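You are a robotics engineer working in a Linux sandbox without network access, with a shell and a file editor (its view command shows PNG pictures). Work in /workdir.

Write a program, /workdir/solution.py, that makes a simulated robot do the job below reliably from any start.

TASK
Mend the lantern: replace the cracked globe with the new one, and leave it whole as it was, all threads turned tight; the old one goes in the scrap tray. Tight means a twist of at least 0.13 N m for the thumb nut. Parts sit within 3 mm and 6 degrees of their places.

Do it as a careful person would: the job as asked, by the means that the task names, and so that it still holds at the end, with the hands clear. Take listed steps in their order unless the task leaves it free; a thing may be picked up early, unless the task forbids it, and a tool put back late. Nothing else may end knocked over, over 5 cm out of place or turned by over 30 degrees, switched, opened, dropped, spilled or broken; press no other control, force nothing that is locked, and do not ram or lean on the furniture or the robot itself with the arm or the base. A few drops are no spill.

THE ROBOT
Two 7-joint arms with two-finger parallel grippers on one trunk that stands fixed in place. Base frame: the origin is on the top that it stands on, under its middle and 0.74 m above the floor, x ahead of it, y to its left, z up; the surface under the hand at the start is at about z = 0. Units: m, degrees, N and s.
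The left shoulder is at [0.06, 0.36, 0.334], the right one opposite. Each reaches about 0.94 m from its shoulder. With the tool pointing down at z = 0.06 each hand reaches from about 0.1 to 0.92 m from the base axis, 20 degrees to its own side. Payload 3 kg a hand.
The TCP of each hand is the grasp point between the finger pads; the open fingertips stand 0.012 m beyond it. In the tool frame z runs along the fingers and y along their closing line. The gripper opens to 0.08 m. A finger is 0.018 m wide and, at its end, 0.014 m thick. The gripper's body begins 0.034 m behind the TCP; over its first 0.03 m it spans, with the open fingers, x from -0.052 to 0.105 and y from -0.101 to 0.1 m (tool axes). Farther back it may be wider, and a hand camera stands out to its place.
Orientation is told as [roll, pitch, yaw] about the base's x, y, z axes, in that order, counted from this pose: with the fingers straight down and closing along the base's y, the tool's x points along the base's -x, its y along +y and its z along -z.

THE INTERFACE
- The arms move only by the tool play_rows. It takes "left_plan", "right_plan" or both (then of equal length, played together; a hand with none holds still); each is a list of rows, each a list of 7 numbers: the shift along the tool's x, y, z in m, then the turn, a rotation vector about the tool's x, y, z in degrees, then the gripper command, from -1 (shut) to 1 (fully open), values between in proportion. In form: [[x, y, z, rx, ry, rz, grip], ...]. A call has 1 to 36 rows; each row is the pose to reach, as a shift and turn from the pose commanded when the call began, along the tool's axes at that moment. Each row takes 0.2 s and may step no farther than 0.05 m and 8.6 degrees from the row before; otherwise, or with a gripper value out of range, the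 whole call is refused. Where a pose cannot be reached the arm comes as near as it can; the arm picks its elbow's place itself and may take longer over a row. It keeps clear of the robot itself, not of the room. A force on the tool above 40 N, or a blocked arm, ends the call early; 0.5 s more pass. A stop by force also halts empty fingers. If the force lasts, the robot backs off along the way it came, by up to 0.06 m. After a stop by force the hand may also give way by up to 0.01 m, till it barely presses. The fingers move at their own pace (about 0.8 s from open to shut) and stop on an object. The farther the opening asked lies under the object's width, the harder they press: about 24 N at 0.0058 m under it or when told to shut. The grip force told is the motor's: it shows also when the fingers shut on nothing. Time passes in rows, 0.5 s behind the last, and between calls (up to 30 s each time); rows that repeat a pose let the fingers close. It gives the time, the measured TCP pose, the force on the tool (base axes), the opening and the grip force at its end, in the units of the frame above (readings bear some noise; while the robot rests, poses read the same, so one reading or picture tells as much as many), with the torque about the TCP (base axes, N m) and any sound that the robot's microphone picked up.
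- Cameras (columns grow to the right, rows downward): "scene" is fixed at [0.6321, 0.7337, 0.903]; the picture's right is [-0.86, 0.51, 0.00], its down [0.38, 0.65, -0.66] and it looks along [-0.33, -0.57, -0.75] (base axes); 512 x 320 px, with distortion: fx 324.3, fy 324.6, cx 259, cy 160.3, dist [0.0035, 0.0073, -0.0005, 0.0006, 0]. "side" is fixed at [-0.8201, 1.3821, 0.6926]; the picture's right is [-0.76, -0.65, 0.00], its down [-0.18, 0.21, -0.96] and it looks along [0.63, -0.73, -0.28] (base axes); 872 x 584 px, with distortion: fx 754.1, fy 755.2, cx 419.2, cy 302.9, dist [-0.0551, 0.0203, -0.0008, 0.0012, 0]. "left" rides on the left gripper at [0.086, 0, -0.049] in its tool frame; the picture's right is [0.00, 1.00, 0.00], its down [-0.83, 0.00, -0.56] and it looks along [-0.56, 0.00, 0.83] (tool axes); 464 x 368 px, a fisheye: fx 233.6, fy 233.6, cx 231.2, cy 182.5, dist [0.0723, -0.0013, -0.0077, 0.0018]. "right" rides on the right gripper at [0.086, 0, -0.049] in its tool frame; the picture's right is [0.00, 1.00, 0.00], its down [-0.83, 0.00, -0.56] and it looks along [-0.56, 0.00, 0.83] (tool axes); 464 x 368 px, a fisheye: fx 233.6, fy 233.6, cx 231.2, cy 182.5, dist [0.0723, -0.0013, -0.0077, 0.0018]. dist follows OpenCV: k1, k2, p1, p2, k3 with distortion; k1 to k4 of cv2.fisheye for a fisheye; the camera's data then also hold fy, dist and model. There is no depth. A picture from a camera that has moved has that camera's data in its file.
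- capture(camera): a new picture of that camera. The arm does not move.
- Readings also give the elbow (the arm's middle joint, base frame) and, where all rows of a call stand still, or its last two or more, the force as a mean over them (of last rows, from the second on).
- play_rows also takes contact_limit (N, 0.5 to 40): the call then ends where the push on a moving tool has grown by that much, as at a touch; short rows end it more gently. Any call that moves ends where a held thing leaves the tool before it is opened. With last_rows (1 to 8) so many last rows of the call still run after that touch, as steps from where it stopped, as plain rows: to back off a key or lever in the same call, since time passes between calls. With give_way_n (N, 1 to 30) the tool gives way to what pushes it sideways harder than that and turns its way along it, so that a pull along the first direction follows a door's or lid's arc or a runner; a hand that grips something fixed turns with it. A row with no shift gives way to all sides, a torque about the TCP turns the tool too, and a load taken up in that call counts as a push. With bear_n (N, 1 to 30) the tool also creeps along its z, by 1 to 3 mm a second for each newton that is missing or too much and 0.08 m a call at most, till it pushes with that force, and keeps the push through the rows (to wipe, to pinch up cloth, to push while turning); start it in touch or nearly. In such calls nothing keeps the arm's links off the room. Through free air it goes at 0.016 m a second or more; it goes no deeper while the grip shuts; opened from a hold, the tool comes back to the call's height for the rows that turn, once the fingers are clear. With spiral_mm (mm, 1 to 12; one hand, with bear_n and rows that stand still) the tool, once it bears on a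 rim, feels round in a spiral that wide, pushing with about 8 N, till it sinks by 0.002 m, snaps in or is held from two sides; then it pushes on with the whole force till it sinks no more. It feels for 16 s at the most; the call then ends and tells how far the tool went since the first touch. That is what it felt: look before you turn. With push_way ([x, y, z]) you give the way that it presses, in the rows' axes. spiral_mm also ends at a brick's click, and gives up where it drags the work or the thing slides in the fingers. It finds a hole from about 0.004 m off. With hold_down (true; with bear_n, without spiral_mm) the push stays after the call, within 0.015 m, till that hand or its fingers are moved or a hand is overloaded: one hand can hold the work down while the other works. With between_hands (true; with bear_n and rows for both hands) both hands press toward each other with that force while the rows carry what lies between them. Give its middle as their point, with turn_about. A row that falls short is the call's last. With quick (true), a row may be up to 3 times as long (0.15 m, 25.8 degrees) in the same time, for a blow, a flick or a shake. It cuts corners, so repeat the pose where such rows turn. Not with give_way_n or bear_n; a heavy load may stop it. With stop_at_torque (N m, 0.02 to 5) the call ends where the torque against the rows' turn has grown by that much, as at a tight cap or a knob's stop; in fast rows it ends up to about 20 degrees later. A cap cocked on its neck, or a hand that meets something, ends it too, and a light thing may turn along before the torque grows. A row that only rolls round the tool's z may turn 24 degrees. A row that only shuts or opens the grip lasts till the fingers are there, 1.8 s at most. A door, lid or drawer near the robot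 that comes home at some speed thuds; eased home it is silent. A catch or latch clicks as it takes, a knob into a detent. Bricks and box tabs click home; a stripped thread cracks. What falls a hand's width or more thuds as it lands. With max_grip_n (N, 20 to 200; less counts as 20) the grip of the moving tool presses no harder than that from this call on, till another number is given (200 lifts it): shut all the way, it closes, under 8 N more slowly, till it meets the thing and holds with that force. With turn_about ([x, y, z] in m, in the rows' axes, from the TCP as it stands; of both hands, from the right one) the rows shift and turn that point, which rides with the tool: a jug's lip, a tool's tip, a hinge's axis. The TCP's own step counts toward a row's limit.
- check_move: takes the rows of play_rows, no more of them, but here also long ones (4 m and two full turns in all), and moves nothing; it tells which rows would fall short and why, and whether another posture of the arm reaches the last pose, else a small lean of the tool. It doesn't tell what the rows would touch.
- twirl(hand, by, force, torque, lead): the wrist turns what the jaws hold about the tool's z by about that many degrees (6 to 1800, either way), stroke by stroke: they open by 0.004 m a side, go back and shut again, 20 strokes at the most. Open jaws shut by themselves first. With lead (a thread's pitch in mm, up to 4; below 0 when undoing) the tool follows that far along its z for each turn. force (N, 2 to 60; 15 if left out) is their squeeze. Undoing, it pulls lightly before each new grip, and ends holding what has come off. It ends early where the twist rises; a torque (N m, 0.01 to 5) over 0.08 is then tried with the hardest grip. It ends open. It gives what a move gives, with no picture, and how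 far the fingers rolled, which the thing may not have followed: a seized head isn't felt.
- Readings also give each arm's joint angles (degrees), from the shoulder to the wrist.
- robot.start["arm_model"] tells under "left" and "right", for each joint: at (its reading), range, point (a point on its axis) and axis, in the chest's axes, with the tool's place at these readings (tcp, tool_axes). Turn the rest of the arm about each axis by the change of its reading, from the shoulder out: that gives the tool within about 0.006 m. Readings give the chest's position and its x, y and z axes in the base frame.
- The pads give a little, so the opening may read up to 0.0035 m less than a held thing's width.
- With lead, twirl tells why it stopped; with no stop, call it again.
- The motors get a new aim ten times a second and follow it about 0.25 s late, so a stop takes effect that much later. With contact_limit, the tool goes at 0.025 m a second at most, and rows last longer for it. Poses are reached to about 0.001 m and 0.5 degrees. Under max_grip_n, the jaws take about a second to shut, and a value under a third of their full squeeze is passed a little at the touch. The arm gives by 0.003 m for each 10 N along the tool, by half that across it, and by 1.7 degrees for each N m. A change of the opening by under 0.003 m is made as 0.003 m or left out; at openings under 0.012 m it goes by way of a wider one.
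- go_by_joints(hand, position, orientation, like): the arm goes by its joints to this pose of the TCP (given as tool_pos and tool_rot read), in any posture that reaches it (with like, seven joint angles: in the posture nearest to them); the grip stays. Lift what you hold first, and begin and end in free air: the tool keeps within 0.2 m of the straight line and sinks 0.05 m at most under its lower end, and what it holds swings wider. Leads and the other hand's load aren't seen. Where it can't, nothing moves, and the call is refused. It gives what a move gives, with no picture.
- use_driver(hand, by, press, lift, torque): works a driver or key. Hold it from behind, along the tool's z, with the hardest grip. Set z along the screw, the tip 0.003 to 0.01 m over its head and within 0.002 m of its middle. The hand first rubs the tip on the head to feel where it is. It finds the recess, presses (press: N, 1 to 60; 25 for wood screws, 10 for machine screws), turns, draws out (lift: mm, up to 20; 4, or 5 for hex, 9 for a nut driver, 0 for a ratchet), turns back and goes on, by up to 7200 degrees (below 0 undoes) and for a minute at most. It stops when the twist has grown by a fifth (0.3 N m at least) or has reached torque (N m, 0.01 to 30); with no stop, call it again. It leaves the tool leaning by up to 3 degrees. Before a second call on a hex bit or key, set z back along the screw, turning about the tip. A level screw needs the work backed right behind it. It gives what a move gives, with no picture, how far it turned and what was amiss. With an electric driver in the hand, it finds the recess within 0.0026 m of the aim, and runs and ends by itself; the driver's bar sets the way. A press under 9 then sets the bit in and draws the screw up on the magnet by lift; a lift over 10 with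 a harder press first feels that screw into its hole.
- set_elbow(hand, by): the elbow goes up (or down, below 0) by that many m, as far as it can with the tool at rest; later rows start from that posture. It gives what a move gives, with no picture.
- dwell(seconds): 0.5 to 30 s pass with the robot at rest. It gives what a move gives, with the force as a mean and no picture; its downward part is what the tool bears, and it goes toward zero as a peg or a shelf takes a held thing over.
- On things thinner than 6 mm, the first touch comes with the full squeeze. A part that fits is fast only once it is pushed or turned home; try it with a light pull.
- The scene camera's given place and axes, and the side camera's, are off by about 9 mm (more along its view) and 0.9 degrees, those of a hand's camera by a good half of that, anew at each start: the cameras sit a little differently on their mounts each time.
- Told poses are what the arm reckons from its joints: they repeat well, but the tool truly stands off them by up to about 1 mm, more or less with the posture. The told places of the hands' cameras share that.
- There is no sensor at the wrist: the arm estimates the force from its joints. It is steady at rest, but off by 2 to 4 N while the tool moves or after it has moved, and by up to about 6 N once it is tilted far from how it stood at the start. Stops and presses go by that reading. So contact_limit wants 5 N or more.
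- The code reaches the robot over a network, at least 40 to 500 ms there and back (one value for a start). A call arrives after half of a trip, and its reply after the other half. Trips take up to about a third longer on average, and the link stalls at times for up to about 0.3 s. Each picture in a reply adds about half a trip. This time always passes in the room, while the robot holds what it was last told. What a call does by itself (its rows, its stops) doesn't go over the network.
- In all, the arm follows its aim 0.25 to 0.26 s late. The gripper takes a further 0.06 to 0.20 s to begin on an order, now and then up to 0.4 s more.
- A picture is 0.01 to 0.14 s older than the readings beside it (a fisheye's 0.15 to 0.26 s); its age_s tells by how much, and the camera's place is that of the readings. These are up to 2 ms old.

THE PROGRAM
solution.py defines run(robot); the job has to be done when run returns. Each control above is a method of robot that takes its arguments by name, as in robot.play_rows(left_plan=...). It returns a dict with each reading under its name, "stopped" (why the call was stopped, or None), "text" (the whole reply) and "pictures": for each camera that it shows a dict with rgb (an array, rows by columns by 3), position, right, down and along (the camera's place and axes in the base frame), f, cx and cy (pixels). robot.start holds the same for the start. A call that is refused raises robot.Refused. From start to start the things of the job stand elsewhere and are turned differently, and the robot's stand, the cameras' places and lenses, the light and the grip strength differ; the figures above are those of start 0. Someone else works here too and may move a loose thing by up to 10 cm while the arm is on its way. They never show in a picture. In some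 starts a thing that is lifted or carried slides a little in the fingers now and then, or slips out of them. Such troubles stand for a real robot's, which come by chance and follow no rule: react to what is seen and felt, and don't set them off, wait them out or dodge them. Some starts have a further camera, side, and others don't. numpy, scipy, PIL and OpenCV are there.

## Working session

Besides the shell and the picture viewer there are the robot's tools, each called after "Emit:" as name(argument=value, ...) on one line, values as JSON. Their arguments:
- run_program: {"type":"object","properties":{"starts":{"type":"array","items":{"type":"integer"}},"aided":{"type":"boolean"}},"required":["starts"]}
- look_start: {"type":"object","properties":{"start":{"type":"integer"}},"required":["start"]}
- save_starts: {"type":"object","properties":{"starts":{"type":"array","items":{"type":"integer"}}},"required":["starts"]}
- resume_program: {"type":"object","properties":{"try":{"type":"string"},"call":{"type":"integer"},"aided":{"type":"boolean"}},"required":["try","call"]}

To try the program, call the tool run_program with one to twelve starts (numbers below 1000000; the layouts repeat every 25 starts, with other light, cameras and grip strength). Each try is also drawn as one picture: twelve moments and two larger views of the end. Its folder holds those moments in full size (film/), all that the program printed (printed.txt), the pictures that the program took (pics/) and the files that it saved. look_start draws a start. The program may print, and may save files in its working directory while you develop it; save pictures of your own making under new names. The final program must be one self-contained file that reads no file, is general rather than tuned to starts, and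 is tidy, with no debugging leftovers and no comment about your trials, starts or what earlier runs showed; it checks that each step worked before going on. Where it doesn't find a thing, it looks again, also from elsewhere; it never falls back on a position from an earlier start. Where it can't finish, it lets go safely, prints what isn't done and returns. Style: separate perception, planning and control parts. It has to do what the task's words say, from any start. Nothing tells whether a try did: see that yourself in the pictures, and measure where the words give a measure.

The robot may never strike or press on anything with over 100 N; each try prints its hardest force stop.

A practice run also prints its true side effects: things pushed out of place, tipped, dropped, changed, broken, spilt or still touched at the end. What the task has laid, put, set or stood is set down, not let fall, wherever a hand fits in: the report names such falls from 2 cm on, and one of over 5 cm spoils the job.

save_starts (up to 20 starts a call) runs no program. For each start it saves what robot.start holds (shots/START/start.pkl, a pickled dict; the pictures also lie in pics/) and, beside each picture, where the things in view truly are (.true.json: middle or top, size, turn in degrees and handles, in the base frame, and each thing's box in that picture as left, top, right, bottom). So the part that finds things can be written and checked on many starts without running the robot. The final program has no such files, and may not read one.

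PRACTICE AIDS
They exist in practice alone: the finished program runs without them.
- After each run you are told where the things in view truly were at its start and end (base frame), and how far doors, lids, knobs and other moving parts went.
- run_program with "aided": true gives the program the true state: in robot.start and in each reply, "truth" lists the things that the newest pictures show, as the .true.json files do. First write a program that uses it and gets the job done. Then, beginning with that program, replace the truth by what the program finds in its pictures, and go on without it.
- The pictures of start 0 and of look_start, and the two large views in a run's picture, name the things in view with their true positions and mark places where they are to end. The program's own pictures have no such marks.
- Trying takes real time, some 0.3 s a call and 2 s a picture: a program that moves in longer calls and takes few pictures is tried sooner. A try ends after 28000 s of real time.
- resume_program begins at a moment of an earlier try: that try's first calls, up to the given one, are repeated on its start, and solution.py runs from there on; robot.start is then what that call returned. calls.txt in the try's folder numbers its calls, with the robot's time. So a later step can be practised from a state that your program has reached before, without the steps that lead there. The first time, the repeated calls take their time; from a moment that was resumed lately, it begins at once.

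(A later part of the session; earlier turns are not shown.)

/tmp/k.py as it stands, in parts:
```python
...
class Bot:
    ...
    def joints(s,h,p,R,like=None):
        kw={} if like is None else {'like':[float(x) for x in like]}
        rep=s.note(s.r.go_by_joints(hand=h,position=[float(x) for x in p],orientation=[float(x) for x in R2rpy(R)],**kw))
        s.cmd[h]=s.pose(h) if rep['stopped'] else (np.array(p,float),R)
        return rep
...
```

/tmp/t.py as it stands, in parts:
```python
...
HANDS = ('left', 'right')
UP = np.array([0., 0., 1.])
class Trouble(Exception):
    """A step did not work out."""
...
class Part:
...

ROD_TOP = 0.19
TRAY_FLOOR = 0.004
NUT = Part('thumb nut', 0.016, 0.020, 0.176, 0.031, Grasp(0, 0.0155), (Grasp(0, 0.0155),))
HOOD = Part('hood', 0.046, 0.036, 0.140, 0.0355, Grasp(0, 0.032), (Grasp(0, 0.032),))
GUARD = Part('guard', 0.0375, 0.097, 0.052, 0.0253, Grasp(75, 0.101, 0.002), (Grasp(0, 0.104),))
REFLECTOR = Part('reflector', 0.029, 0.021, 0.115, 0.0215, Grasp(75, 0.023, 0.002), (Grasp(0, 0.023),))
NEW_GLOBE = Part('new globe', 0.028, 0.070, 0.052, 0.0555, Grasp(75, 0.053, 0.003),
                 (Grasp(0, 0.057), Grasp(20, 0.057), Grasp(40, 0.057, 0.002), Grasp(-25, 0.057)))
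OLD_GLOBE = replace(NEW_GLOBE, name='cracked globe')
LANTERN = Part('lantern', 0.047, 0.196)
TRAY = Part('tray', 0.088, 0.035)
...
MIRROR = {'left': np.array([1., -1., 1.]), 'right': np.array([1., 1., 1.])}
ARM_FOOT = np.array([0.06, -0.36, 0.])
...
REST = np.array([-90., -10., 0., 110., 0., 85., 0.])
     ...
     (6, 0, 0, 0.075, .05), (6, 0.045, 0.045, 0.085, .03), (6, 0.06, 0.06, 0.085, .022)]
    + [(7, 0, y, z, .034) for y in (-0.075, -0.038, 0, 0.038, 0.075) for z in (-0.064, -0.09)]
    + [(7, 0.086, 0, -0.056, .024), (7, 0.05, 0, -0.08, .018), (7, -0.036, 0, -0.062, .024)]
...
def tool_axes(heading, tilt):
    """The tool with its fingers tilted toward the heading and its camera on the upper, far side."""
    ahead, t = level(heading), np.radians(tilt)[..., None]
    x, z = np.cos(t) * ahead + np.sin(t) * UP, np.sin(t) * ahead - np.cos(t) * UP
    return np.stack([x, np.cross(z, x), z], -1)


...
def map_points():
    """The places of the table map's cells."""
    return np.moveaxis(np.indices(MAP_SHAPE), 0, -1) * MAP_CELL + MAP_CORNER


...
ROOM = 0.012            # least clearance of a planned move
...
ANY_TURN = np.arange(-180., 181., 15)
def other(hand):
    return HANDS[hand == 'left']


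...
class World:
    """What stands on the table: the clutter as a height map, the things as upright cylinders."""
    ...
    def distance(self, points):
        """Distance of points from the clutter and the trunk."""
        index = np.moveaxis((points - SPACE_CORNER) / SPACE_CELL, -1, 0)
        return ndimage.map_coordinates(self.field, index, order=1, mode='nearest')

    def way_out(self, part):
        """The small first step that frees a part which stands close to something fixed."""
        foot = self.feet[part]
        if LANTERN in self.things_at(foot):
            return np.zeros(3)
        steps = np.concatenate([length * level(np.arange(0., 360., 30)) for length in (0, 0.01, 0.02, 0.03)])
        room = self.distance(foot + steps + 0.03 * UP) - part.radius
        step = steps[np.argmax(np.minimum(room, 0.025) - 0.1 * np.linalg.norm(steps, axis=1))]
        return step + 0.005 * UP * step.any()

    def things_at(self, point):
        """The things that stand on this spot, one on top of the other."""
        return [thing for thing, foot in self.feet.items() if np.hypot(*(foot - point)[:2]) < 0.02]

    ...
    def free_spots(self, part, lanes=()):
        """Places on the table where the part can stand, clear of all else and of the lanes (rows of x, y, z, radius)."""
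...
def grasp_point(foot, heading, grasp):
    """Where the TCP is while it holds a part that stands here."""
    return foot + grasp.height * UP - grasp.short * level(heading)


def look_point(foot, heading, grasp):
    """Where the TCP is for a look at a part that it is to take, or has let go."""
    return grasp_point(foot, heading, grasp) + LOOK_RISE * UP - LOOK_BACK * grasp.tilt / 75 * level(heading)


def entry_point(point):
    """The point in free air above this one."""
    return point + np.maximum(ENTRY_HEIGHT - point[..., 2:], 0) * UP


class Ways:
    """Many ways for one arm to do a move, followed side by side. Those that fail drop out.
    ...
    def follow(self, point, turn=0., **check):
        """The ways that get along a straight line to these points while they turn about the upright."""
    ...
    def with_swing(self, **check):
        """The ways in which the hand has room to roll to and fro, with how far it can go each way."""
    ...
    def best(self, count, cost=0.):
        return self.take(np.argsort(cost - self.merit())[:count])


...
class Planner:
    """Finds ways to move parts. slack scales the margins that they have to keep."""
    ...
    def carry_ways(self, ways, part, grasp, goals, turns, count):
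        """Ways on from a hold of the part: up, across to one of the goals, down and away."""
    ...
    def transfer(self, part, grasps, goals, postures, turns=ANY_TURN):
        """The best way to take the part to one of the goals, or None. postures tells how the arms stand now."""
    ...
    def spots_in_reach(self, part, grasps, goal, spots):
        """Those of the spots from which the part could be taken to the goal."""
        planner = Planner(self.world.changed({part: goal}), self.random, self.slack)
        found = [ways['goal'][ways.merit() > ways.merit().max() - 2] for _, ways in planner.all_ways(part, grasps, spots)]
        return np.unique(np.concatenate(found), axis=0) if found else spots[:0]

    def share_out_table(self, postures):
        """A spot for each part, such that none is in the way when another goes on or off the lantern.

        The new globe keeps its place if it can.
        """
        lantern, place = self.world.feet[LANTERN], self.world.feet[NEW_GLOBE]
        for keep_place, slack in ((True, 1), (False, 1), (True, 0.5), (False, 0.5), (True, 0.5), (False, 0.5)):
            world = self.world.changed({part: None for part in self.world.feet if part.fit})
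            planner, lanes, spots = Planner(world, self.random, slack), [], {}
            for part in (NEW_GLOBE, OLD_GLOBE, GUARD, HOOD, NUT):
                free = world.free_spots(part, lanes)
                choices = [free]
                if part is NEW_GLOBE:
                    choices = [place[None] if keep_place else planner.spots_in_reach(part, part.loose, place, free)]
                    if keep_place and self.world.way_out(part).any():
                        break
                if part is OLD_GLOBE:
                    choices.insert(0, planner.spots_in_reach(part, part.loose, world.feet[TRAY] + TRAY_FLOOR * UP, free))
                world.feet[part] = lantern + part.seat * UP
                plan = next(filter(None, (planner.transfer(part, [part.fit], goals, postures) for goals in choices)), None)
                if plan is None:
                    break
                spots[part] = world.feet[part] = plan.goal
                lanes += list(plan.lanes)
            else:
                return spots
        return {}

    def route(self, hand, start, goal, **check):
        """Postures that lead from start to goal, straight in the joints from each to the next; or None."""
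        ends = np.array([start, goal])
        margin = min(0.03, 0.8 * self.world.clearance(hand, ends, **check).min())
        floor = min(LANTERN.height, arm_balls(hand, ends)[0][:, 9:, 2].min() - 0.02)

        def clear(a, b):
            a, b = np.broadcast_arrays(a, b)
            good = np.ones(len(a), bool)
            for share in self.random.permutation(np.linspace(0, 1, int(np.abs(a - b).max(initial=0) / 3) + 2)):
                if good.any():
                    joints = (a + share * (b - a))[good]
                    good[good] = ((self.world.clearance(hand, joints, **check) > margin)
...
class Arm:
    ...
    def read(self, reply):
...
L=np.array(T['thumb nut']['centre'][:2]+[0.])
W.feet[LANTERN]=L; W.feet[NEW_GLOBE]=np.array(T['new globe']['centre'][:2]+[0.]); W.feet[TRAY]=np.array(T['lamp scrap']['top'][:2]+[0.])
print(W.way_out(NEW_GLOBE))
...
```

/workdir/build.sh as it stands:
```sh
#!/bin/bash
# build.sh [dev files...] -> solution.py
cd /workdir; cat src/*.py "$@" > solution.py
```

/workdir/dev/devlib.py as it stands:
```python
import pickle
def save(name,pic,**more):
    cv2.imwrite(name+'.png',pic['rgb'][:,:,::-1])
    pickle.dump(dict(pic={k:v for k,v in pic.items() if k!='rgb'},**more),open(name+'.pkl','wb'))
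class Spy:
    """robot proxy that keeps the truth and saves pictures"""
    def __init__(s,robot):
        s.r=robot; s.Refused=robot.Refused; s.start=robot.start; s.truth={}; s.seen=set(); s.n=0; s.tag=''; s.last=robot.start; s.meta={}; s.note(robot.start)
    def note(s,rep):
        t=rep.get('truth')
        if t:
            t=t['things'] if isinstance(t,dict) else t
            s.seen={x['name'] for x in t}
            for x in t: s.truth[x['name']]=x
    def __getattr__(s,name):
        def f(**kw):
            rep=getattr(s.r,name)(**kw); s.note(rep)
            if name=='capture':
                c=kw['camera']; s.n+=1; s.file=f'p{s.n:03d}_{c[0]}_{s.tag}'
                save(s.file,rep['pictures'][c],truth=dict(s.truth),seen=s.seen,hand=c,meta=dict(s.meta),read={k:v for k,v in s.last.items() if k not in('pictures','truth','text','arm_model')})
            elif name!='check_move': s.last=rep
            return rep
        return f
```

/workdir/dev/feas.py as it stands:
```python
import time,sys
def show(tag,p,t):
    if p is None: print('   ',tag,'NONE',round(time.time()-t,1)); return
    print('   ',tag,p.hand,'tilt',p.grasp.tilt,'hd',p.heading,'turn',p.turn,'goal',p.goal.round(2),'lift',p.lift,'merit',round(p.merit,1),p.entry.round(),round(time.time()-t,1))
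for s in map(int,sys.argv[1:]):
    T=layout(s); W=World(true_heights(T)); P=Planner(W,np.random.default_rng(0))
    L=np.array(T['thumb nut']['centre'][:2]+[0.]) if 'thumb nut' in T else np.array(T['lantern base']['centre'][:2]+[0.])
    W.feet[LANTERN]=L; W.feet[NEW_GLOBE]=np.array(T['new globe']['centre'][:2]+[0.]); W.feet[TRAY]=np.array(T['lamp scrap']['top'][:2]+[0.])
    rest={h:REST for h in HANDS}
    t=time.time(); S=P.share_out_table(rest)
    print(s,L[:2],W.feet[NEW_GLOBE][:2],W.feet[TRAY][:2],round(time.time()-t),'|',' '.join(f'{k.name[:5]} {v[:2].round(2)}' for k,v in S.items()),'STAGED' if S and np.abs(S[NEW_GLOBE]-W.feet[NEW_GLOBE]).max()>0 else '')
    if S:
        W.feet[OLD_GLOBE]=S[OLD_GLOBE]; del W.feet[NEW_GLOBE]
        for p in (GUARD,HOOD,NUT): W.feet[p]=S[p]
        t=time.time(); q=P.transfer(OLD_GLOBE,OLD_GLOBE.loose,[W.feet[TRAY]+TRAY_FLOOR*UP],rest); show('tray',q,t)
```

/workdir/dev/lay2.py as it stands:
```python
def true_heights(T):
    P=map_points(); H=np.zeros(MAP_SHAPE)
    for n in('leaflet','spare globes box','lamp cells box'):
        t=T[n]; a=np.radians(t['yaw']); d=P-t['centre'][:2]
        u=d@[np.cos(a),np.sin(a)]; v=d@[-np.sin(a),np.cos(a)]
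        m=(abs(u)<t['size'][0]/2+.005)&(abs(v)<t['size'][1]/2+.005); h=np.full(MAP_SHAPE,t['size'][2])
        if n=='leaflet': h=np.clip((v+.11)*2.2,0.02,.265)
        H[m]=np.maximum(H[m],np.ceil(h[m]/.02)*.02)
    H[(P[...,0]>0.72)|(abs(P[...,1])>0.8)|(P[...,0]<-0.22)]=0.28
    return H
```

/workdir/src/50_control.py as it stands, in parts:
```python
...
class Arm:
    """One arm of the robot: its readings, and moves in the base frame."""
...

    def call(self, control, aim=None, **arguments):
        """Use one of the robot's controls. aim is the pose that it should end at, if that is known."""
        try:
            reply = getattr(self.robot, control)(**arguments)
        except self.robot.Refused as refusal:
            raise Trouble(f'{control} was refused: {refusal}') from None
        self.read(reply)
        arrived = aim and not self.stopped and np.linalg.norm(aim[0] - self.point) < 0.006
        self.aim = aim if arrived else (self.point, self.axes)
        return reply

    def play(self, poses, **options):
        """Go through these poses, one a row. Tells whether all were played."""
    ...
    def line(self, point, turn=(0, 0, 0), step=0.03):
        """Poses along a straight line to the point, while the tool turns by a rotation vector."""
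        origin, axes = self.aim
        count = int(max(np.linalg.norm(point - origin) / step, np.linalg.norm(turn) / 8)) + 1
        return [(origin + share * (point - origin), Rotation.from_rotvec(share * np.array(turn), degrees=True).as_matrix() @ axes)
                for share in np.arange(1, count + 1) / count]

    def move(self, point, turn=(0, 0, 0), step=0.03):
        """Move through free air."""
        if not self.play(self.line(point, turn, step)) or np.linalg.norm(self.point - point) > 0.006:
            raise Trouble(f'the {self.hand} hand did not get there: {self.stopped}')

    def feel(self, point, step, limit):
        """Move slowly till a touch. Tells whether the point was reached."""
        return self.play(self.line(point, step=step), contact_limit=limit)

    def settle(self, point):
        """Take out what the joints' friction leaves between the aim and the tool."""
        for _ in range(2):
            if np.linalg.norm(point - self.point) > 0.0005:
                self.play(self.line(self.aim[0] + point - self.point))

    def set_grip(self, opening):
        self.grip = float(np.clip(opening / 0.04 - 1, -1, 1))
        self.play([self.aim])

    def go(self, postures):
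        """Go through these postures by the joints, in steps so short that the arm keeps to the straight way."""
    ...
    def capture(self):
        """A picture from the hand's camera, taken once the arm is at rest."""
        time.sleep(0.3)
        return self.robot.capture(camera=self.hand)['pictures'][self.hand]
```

```bash
cd /workdir; python3 - <<'E'
p='/workdir/src/40_planning.py'; s=open(p).read()
s=s.replace("for length in (0, 0.01, 0.02, 0.03)])","for length in np.arange(0, 0.031, 0.005)])")
s=s.replace("room = self.distance(foot + steps + 0.03 * UP) - part.radius","room = self.distance(foot + steps + 0.07 * UP) - part.radius")
s=s.replace("np.minimum(room, 0.025)","np.minimum(room, ROOM + 0.003)")
a=s.index('            planner, lanes, spots = Planner('); b=s.index('    def route(')
s=s[:a]+'''            planner, lanes, spots = Planner(world, self.random, slack), [(*place, NEW_GLOBE.radius + 0.03)], {}
            for part in (NEW_GLOBE, OLD_GLOBE, GUARD, HOOD, NUT):
                choices = [world.free_spots(part, lanes)]
                if part is NEW_GLOBE:
                    choices = [place[None] if keep_place else planner.spots_in_reach(part, part.loose, place, choices[0])]
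                if part is OLD_GLOBE:
                    tray = world.feet[TRAY] + TRAY_FLOOR * UP
                    choices.insert(0, planner.spots_in_reach(part, part.loose, tray, choices[0]))
                world.feet[part] = lantern + part.seat * UP
                plan = next(filter(None, (planner.transfer(part, [part.fit], goals, postures) for goals in choices)), None)
                if plan is None:
                    break
                spots[part] = world.feet[part] = plan.goal
                lanes += list(plan.lanes)
            else:
                return spots
        return {}

'''+s[b:]
s=s.replace("floor = min(LANTERN.height,","floor = min(NUT.seat + NUT.height,")
open(p,'w').write(s)
p='/workdir/src/10_things.py'; s=open(p).read()
s=s.replace("LANTERN = Part('lantern', 0.047, 0.196)","LANTERN = Part('lantern', 0.05, 0.06)\nROD = Part('rod', 0.006, 0.19)").replace("ROD_TOP = 0.19\n","")
open(p,'w').write(s)
p='/workdir/src/20_kinematics.py'; s=open(p).read()
s=s.replace("(-0.075, -0.038, 0, 0.038, 0.075)","(-0.071, -0.036, 0, 0.036, 0.071)")
open(p,'w').write(s)
E
sed -i 's/W.feet\[LANTERN\]=L;/W.feet[LANTERN]=W.feet[ROD]=L;/' dev/feas.py
cat src/*.py dev/lay.py dev/lay2.py dev/feas.py > /tmp/t.py; export OMP_NUM_THREADS=1 OPENBLAS_NUM_THREADS=1; (python3 /tmp/t.py 1 8 > /tmp/a.txt 2>&1 &  python3 /tmp/t.py 18 22 > /tmp/b.txt 2>&1; wait); cat /tmp/a.txt /tmp/b.txt
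```

```text
1 [0.217 0.093] [ 0.098 -0.007] [ 0.314 -0.241] 21 | new g [0.33 0.03] crack [0.3  0.21] guard [ 0.15 -0.12] hood [0.06 0.18] thumb [0.48 0.09] STAGED
    tray left tilt 40 hd 180.0 turn 0.0 goal [ 0.31 -0.24  0.  ] lift 0.212 merit 1.7 [-30. -17.  50. 144.  22.  88.   5.] 5.1
8 [0.022 0.21 ] [0.184 0.235] [0.175 0.032] 48 | new g [0.18 0.24] crack [ 0.18 -0.15] guard [ 0.39 -0.06] hood [0.51 0.21] thumb [0.33 0.09] 
    tray left tilt 20 hd 165.0 turn -30.0 goal [0.18 0.03 0.  ] lift 0.055 merit 4.7 [ -4.  51.  86. 118. -34.  70.  84.] 6.7
18 [0.17  0.199] [0.029 0.105] [ 0.142 -0.061] 16 | new g [0.33 0.12] crack [ 0.39 -0.21] guard [0.21 0.45] hood [ 0.45 -0.48] thumb [ 0.39 -0.06] STAGED
    tray left tilt 20 hd 60.0 turn 45.0 goal [ 0.14 -0.06  0.  ] lift 0.055 merit 3.5 [ 27.  45.  53.  83. -48.  88. -33.] 5.8
22 [0.239 0.215] [0.077 0.229] [ 0.168 -0.078] 19 | new g [0.33 0.12] crack [0.33 0.33] guard [0.18 0.48] hood [0.12 0.09] thumb [ 0.39 -0.12] STAGED
    tray left tilt -25 hd 15.0 turn 0.0 goal [ 0.17 -0.08  0.  ] lift 0.212 merit 1.4 [-101.   82.  108.  151.  -47.  101. -111.] 4.4
```

```bash
cd /workdir; python3 - <<'E'
p='/workdir/src/50_control.py'; s=open(p).read()
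s=s.replace('''    def call(self, control''','''    @property
    def heading(self):
        return np.degrees(np.arctan2(self.aim[1][0, 1], -self.aim[1][1, 1]))

    @property
    def tilt(self):
        return np.degrees(np.arctan2(self.aim[1][2, 0], -self.aim[1][2, 2]))

    def call(self, control''')
open(p,'w').write(s)
E
cat > src/60_job.py <<'E'
# ---------------------------------------------------------------- the job

OPEN = 0.08
PITCH = 1.25
CAMERA = np.array([0.086, 0., -0.049])
# Survey views of the right hand, mirrored for the left: the camera's place, the hand's heading.
SURVEY = (((0.38, -0.45, 0.56), 180.), ((0.60, -0.28, 0.56), 90.), ((0.32, -0.12, 0.56), 150.), ((0.28, 0.10, 0.54), 100.))


class Moved(Trouble):
    """A thing is not where the plan took it to be."""


class Job:
    def __init__(self, robot, sight):
        self.arms = {hand: Arm(robot, hand) for hand in HANDS}
        self.sight = sight
        self.random = np.random.default_rng(0)
        unknown = np.all([np.linalg.norm(map_points() - (ARM_FOOT * m)[:2], axis=-1) > 0.19 for m in MIRROR.values()], 0)
        self.world = World(0.28 * unknown)
        self.spots = {}
        self.turned = {GUARD: 0., HOOD: 0.}

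    def planner(self, slack=1.):
        return Planner(self.world, self.random, slack)

    def postures(self):
        return {hand: arm.joints for hand, arm in self.arms.items()}

    def present(self, arm, slack):
        """The arm as it stands, as the one way to go on from."""
        return Ways(self.world, arm.hand, arm.tilt, slack, joints=arm.joints[None], point=arm.aim[0][None],
                    heading=np.array([arm.heading]))

    # Moves that keep clear of what is known

    def by_joints(self, arm, goal):
        route = self.planner().route(arm.hand, arm.joints, goal, idle=self.arms[other(arm.hand)].joints)
        if route is None:
            raise Trouble(f'there is no way for the {arm.hand} arm')
        arm.go(route)

    def travel(self, arm, goal):
        """Put the other arm out of the way and take this one to a posture."""
        idle = self.arms[other(arm.hand)]
        if np.abs(idle.joints - REST).max() > 8:
            self.by_joints(idle, REST)
        self.by_joints(arm, goal)

    def glide(self, arm, point, turn=0., step=0.03, **check):
        """Move the tool along a straight line."""
        if not len(self.present(arm, 0.1).follow(point[None], turn, **check)):
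            raise Trouble(f'the way of the {arm.hand} hand is not free')
        arm.move(point, turn * UP, step)

    # Looking

    def survey(self):
        pictures = []
        for arm in self.arms.values():
            arm.move(np.append(arm.point[:2], 0.48))
        for hand in ('right', 'left'):
            arm = self.arms[hand]
            for place, heading in SURVEY:
                heading *= MIRROR[hand][1]
                point = place * MIRROR[hand] - tool_axes(heading, 34.) @ CAMERA
                ways = self.planner().postures(hand, [point], [heading], 34., 200)
                if len(ways):
                    self.travel(arm, ways.best(1, np.abs(ways['joints'] - arm.joints).max(1) / 40)['joints'][0])
                    pictures.append(self.sight.look(arm, 'survey'))
        heights, feet = self.sight.survey(pictures)
        self.world = World(heights)
        self.world.feet = feet | {part: feet[LANTERN] + part.seat * UP
                                  for part in (ROD, OLD_GLOBE, REFLECTOR, GUARD, HOOD, NUT)}

    def check_place(self, arm, thing, tag):
        """Look at a thing, with all that stands on the same spot, and correct its place."""
        feet = self.world.feet
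        stack = self.world.things_at(feet[thing])
        shift = self.sight.find(self.sight.look(arm, tag), {part: feet[part] for part in stack})
        if shift is None:
            raise Trouble(f'the {thing.name} is not to be seen')
        for part in stack:
            feet[part] = feet[part] + shift
        if np.linalg.norm(shift) > 0.02:
            raise Moved(f'the {thing.name} has been moved')

    # Taking and placing

    def take(self, part, plan):
        arm, grasp, feet = self.arms[plan.hand], plan.grasp, self.world.feet
        there = self.world.things_at(feet[part])
        self.travel(arm, plan.entry)
        if arm.opening < OPEN - 0.003:
            arm.set_grip(OPEN)
        if arm.point[2] > look_point(feet[part], plan.heading, grasp)[2] + 0.03:
            self.check_place(arm, part, 'entry')
            self.glide(arm, look_point(feet[part], plan.heading, grasp), skip=there)
        self.check_place(arm, part, 'look')
        point = grasp_point(feet[part], plan.heading, grasp)
        self.glide(arm, point + 0.4 * (look_point(feet[part], plan.heading, grasp) - point), skip=there)
        if not arm.feel(point, 0.005, 12):
            raise Trouble(f'the fingers met something on their way to the {part.name}')
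        arm.settle(point)
        arm.set_grip(0)
        if abs(arm.opening - part.width) > 0.003:
            raise Trouble(f'the fingers did not get the {part.name}')

    def way_on(self, arm, part, grasp, goals, turns):
        """The best way on for a hand that has hold of the part."""
        for slack in (1, 0.5, 0.25):
            ways = self.planner(slack).carry_ways(self.present(arm, slack), part, grasp, np.array(goals), np.array(turns), 500)
            if len(ways):
                return {name: column[0] for name, column in ways.best(1, ways['effort']).columns.items()}
        raise Trouble(f'there is no way on for the {part.name}')

    def carry(self, arm, part, grasp, way):
        """Lift the part and take it over its goal. Gives the things in the hand, with their heights over its foot."""
        feet, load = self.world.feet, (part, grasp)
        foot, there = feet[part], self.world.things_at(feet[part])
        carried = {thing: feet[thing][2] - foot[2] for thing in there if thing.fit and feet[thing][2] >= foot[2]}
        way_out = self.world.way_out(part)
        if way_out.any():
            self.glide(arm, arm.aim[0] + way_out, step=0.01, skip=there)
        if LANTERN in there and not arm.feel(arm.aim[0] + 0.015 * UP, 0.005, 10):
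            raise Trouble(f'the {part.name} does not come off')
        self.glide(arm, np.append(arm.aim[0][:2], way['lift'] + grasp.height), step=0.02, skip=there, load=load)
        for thing in carried:
            del feet[thing]
        over_goal = np.append(way['goal'][:2], way['lift'])
        self.glide(arm, grasp_point(over_goal, arm.heading + way['turn'], grasp), way['turn'], load=load)
        return carried

    def holding_point(self, arm, part, grasp, goal):
        """Where the TCP has to be for the part in the hand to stand on the goal."""
        foot = self.sight.held(self.sight.look(arm, 'held'), part, arm.point - grasp_point(0, arm.heading, grasp))
        if foot is None:
            raise Trouble(f'the {part.name} is not in the hand')
        return goal + arm.point - foot

    def set_down(self, arm, part, grasp, goal):
        point = self.holding_point(arm, part, grasp, goal)
        self.glide(arm, point + 0.012 * UP, skip=self.world.things_at(goal), load=(part, grasp))
        arm.feel(point - 0.001 * UP, 0.002, 8)

    def put_on(self, arm, part, grasp, goal):
        point = self.holding_point(arm, part, grasp, goal)
        check = dict(skip=self.world.things_at(goal))
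        self.glide(arm, np.append(point[:2], arm.aim[0][2]), **check)
        meets = {NUT: 0.19, HOOD: 0.183, GUARD: 0.106, REFLECTOR: 0.19, NEW_GLOBE: 0.062}[part] - part.seat
        if part in (GUARD, NEW_GLOBE):
            arm.feel(point + (meets + 0.004) * UP, 0.005, 10)
        else:
            self.glide(arm, point + (meets + 0.004) * UP, step=0.01, **check)
        arm.settle(point + (meets + 0.004) * UP)
        self.sight.look(arm, 'meet')
        end = point + (0.007 * UP if part is NUT else 0)
        for attempt in range(4):
            drop = arm.aim[0][2] - end[2]
            aim = np.append(arm.aim[0][:2], end[2])
            if drop > 0.02:
                arm.feel(arm.aim[0] - 0.012 * UP, 0.002, 12) and arm.feel(aim + 0.006 * UP, 0.005, 12) and arm.feel(aim - 0.001 * UP, 0.002, 8)
            else:
                arm.feel(aim - 0.001 * UP, 0.002, 8)
            print('   put', part.name, attempt, round(1000 * (arm.point[2] - end[2]), 1), (arm.stopped or '')[:60])
            if arm.point[2] - end[2] < 0.002:
                return
            arm.play([arm.aim] * 3, bear_n=7, spiral_mm=5, push_way=(arm.aim[1].T @ -UP).tolist())
        raise Trouble(f'the {part.name} does not go on')

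    def leave(self, arm, part, grasp):
        """Let go of a part, see that it stands where it should, and go up."""
        there = self.world.things_at(self.world.feet[part])
        arm.set_grip(OPEN)
        self.glide(arm, look_point(self.world.feet[part], arm.heading, grasp), skip=there)
        self.check_place(arm, part, 'left')
        self.glide(arm, entry_point(arm.aim[0]), skip=there)

    def transfer(self, part, plan, turns):
        arm = self.arms[plan.hand]
        self.take(part, plan)
        if part is NUT and LANTERN in self.world.things_at(self.world.feet[NUT]):
            self.unscrew(arm)
        way = self.way_on(arm, part, plan.grasp, [plan.goal], turns)
        carried = self.carry(arm, part, plan.grasp, way)
        on_lantern = LANTERN in self.world.things_at(way['goal'])
        (self.put_on if on_lantern else self.set_down)(arm, part, plan.grasp, way['goal'])
        self.world.feet.update({thing: way['goal'] + rise * UP for thing, rise in carried.items()})
        if part in self.turned:
            self.turned[part] += way['turn']
        if part is NUT and on_lantern:
            self.screw_on(arm)
        self.leave(arm, part, plan.grasp)

    def move_part(self, part, grasps, goals, turns=ANY_TURN):
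        """Take a part to one of the goals. Tells whether there was a way."""
        for slack in (1, 0.5):
            plan = self.planner(slack).transfer(part, grasps, goals, self.postures(), turns)
            if plan:
                self.transfer(part, plan, turns)
                return True
        return False

    # The thread

    def swing(self, arm):
        """How far the hand can roll back and forth over the nut, in the sense that tightens it."""
        ways = self.present(arm, 0).with_swing(skip=self.world.things_at(self.world.feet[LANTERN]))
        return np.sort(ways['swing'][0] * MIRROR[arm.hand][1])

    # The steps

    def on_lantern(self, part):
        return part in self.world.things_at(self.world.feet[LANTERN])

    def stage(self, part, grasps, goal):
        """Move a part to a spot from which it can be taken to the goal."""
        for slack in (1, 0.5):
            spots = self.planner(slack).spots_in_reach(part, grasps, goal, self.world.free_spots(part))
            if self.move_part(part, part.loose, spots):
                return
        raise Trouble(f'there is no way to move the {part.name}')

    def take_off(self, part):
        if not (self.move_part(part, [part.fit], [self.spots[part]])
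                or self.move_part(part, [part.fit], self.world.free_spots(part))):
            self.stage(NEW_GLOBE, [NEW_GLOBE.fit], self.world.feet[LANTERN] + NEW_GLOBE.seat * UP)

    def fit(self, part):
        goal = self.world.feet[LANTERN] + part.seat * UP
        turns = ANY_TURN
        if part in self.turned:
            turns = turns[(turns + self.turned[part]) % (90 if part is GUARD else 30) == 0]
        if not (self.move_part(part, [part.fit], [goal], turns) or self.move_part(part, [part.fit], [goal])):
            self.stage(part, [part.fit], goal)

    def scrap(self):
        goal = self.world.feet[TRAY] + TRAY_FLOOR * UP
        if not self.move_part(OLD_GLOBE, OLD_GLOBE.loose, [goal]):
            self.stage(OLD_GLOBE, OLD_GLOBE.loose, goal)

    def next_step(self):
        """What is to be done next, in words and as a function; None when all is done."""
        if self.on_lantern(OLD_GLOBE):
            part = next(part for part in (NUT, HOOD, GUARD, OLD_GLOBE) if self.on_lantern(part))
            return f'take off the {part.name}', lambda: self.take_off(part)
        for part in (NEW_GLOBE, REFLECTOR, OLD_GLOBE, GUARD, HOOD, NUT):
            if part is OLD_GLOBE:
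                if TRAY not in self.world.things_at(self.world.feet[part]):
                    return 'put the cracked globe in the tray', self.scrap
            elif not self.on_lantern(part):
                return f'put on the {part.name}', lambda: self.fit(part)
        return None

    def run(self):
        self.survey()
        self.spots = self.planner().share_out_table(self.postures())
        for _ in range(25):
            step = self.next_step()
            if step is None:
                break
            print(step[0])
            try:
                step[1]()
            except Moved as trouble:
                print('   ', trouble)
        for arm in self.arms.values():
            self.by_joints(arm, REST)


E
cat > dev/aided.py <<'E'
NAMES={'thumb nut':'thumb nut','hood':'lantern hood','guard':'wire guard','reflector':'lantern reflector','new globe':'new globe','cracked globe':'cracked globe','lantern':'lantern base','rod':'lantern base','tray':'lamp scrap'}
def true_foot(spy,part):
    t=spy.truth.get(NAMES[part.name])
    if t is None: return None
    if part is TRAY: return np.array(t['top'][:2]+[0.])
    c=np.array(t['centre'],float)
    if part in(LANTERN,ROD):
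        a=np.radians(t['yaw']); return np.array([c[0]-.003*np.cos(a),c[1]-.003*np.sin(a),0])
    return c-part.height/2*UP
class TrueSight:
    def __init__(s,spy): s.spy=spy; s.job=None
    def look(s,arm,tag=''):
        s.spy.tag=tag; s.spy.meta={'feet':{k.name:v for k,v in s.job.world.feet.items()},'part':getattr(s.job,'part',None)}
        return arm.capture()
    def survey(s,pics):
        T=dict(s.spy.truth)
        for n,d in (('spare globes box',[.6,-.2,0]),('lamp cells box',[.6,-.4,0])): T.setdefault(n,{'centre':d,'yaw':-90,'size':[.2,.13,.09]})
        return true_heights(T),{p:true_foot(s.spy,p) for p in(LANTERN,NEW_GLOBE,TRAY)}
    def find(s,pic,stack):
        for p in stack:
            t=s.spy.truth[NAMES[p.name]]; f=true_foot(s.spy,p)
            if p not in(TRAY,ROD) and (t['tilt']>1 or abs(f[2]-stack[p][2])>.0021 or np.linalg.norm((f-stack[p])[:2])>.004): print('   !!',s.spy.file,p.name,'off',((f-stack[p])*1000).round(),'tilt',t['tilt'],'seen',t['name'] in s.spy.seen)
        ps=[p for p in stack if NAMES[p.name] in s.spy.seen and (p is not TRAY or len(stack)==1)]
        if not ps: print('   not seen',s.spy.file); return np.zeros(3)
        return np.mean([(true_foot(s.spy,p)-stack[p])*[1,1,0] for p in ps],0)
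    def held(s,pic,part,guess):
        f=true_foot(s.spy,part); t=s.spy.truth[NAMES[part.name]]
        if np.linalg.norm(f-guess)>.0025 or t['tilt']>1 or t['name'] not in s.spy.seen: print('   !!',s.spy.file,'held off',((f-guess)*1000).round(),'tilt',t['tilt'],'seen',t['name'] in s.spy.seen)
        return f if t['name'] in s.spy.seen else guess
class DevJob(Job):
    def transfer(s,part,plan,turns):
        s.part=part.name
        print('   t',s.sight.spy.last['time_s'],plan.hand,'tilt',plan.grasp.tilt,'hd',plan.heading,'turn',plan.turn,'goal',plan.goal.round(2),'merit',round(plan.merit,1),plan.entry.round())
        return super().transfer(part,plan,turns)
    def glide(s,arm,point,turn=0.,step=0.03,**check):
        w=s.present(arm,-10).follow(point[None],turn,**check)
        super().glide(arm,point,turn,step,**check)
        if len(w) and np.abs(w['joints'][0]-arm.joints).max()>5: print('   drift',(arm.joints-w['joints'][0]).round())
def run(robot):
    spy=Spy(robot); sight=TrueSight(spy); job=sight.job=DevJob(spy,sight)
    try: job.run()
    except Trouble as e:
        print('TROUBLE',e, spy.last['text'][:300])
        for h in HANDS: sight.look(job.arms[h],'trouble')
        print({k:(v.get('centre'),v.get('tilt')) for k,v in spy.truth.items()})
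E
cat > dev/tw.py <<'E'
def unscrew(self,arm):
    print('swing',self.swing(arm),arm.joints)
    for by in (-60,-60,-100,-170,60,-250):
        r=arm.call('twirl',hand=arm.hand,by=by,force=20,lead=PITCH*np.sign(by)); print(by,r['time_s'],r['stopped'],r.get('fingers rolled'),r.get('strokes'),arm.joints,arm.point,arm.opening)
        self.sight.look(arm,'tw'); print('   nut yaw',self.sight.spy.truth['thumb nut']['yaw'])
    print(r['text'])
    raise Trouble('enough')
Job.unscrew=unscrew
E
./build.sh dev/devlib.py dev/lay2.py dev/aided.py dev/tw.py
```

```text
(no output)
```

Emit:
run_program(starts=[0], aided=true)

```text
start 0: the program ran to its end; ended at 173 s after 56 calls; force stops 0; side effects: none; picture: runs/021_start0/film.png
truly, at the start (base frame, m): lantern base middle [0.187, -0.039, 0.095], turned -124.0 degrees; new globe middle [0.224, 0.122, 0.035], turned -163.0 degrees; lantern reflector middle [0.189, -0.037, 0.126], turned -124.0 degrees; wire guard middle [0.189, -0.037, 0.101], turned -124.0 degrees; lantern hood middle [0.189, -0.037, 0.158], turned -124.0 degrees; thumb nut middle [0.189, -0.037, 0.186], turned -124.0 degrees; cracked globe middle [0.189, -0.037, 0.087], turned -124.0 degrees; lamp scrap top [0.339, -0.261, 0.004], turned -59.0 degrees; spare globes box middle [0.6, -0.15, 0.045], turned -89.0 degrees; lamp cells box middle [0.6, -0.39, 0.035], turned -92.0 degrees
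truly, at the end (base frame, m): lantern base middle [0.19, -0.04, 0.095], turned -78.0 degrees; new globe middle [0.224, 0.122, 0.035], turned -163.0 degrees; lantern reflector middle [0.189, -0.037, 0.126], turned -78.0 degrees; wire guard middle [0.189, -0.037, 0.101], turned -78.0 degrees; lantern hood middle [0.189, -0.037, 0.158], turned -78.0 degrees; thumb nut middle [0.189, -0.037, 0.188], turned 85.0 degrees; cracked globe middle [0.189, -0.037, 0.087], turned -78.0 degrees; lamp scrap top [0.339, -0.261, 0.004], turned -59.0 degrees; scrap tray middle [0.339, -0.261, 0.018], turned -59.0 degrees
t tilt 0 hd 30.0 turn -15.0 goal [0.42 0.03 0.  ] merit 4.5 [-37.  43. 111. 146. -46.  62. -44.]
swing [-100.  100.] [-30.9  39.  100.  148.2 -51.1  53.1 -41.2]
-60 89.3 None -60.0 1 [-36.1  28.3 104.8 149.7 -40.   45.7  10.7] [ 0.1891 -0.0366  0.1922] 0.0486
   nut yaw -76.0
-60 97.7 None -60.0 1 [-41.2  22.1 110.1 150.5 -32.   42.   65.3] [ 0.1888 -0.0369  0.1922] 0.0477
   nut yaw -15.0
-100 112.9 None -100.0 2 [-45.2  19.  114.3 150.9 -27.2  40.4 101.6] [ 0.189  -0.0371  0.1926] 0.0477
   nut yaw 85.0
-170 141.9 None -170.0 3 [-42.7  20.7 111.7 150.7 -29.4  41.2  93.1] [ 0.1885 -0.037   0.1921] 0.0477
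   nut yaw -105.0
60 149.3 None 60.0 1 [-34.4  31.4 102.9 149.3 -43.   47.5  42.7] [ 0.1889 -0.0364  0.1917] 0.0477
   nut yaw -165.0
-250 170.7 None -250.0 2 [-45.9  18.9 114.8 151.2 -26.7  39.7 101. ] [ 0.1891 -0.0369  0.1924] 0.0477
   nut yaw 85.0
time_s: 170.7
left_tool_pos: [0.1891, -0.0369, 0.1924]
left_tool_rot: [-0.5, 0.3, 9.8]
left_contact_force: [0.8, 0.3, -0.5]
left_mean force: [0.8, 0.41, -0.46]
left_torque: [-0.09, 0.08, 0.02]
left_opening: 0.0477
left_grip_force: 0.0
left_joint angles: [-45.9, 18.9, 114.8, 151.2, -26.7, 39.7, 101.0]
left_elbow: [0.1621, 0.3581, 0.6439]
right_tool_pos: [0.0615, -0.8481, 0.4607]
right_tool_rot: [0.1, 5.2, -90.1]
right_contact_force: [0.1, 1.8, 0.3]
right_mean force: [0.15, 1.72, 0.26]
right_torque: [-0.22, 0.06, 0.05]
right_opening: 0.08
right_grip_force: 0.1
right_joint angles: [-86.7, -9.9, -2.9, 109.8, -0.3, 85.3, 0.6]
right_elbow: [0.0569, -0.387, 0.6601]
chest position: [-0.0002, -0.0001, 0.3341]
chest axes: [[1.0, 0.0, 0.0], [0.0, 1.0, 0.0], [0.0, 0.0, 1.0]]
fingers rolled: -250.0
strokes: 2
TROUBLE enough time_s: 170.7
left_tool_pos: [0.1891, -0.0369, 0.1924]
left_tool_rot: [-0.5, 0.3, 9.8]
left_contact_force: [0.8, 0.3, -0.5]
left_mean force: [0.8, 0.41, -0.46]
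left_torque: [-0.09, 0.08, 0.02]
left_opening: 0.0477
left_grip_force: 0.0
left_joint angles: [-45.9, 18.9, 114.8, 151.2, -26.7, 39.7, 101.0
{'lantern base': ([0.19, -0.04, 0.095], 0), 'new globe': ([0.224, 0.122, 0.035], 0), 'lantern reflector': ([0.189, -0.037, 0.126], 0), 'wire guard': ([0.189, -0.037, 0.101], 0), 'lantern hood': ([0.189, -0.037, 0.158], 0), 'thumb nut': ([0.189, -0.037, 0.188], 0), 'cracked globe': ([0.189, -0.037, 0.087], 0), 'lamp scrap': (None, None), 'spare globes box': ([0.6, -0.15, 0.045], 0), 'lamp cells box': ([0.6, -0.39, 0.035], 0), 'leaflet': ([0.454, 0.418, 0.133], 0), 'scrap tray': ([0.339, -0.261, 0.018], 0)}
```

```bash
cd /workdir && ls && wc -l src/*.py dev/*.py && cat build.sh
```

```text
build.sh
dev
pics
runs
shots
solution.py
src
start0
   22 src/00_head.py
   33 src/10_things.py
  102 src/20_kinematics.py
   15 src/29_map.py
  352 src/40_planning.py
   95 src/50_control.py
  270 src/60_job.py
   45 dev/aided.py
   70 dev/base.py
   64 dev/col.py
   23 dev/devlib.py
   17 dev/e1.py
   17 dev/e10.py
   18 dev/e11.py
   13 dev/e12.py
   19 dev/e2.py
   15 dev/e3.py
   31 dev/e4.py
   18 dev/e5.py
   18 dev/e6.py
   17 dev/e7.py
   25 dev/e8.py
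   19 dev/e9.py
   15 dev/feas.py
   37 dev/kin.py
   19 dev/lay.py
   10 dev/lay2.py
   15 dev/m2.py
   14 dev/mont.py
   36 dev/ov.py
   25 dev/s1.py
    8 dev/tw.py
 1497 total
#!/bin/bash
# build.sh [dev files...] -> solution.py
cd /workdir; cat src/*.py "$@" > solution.py
```

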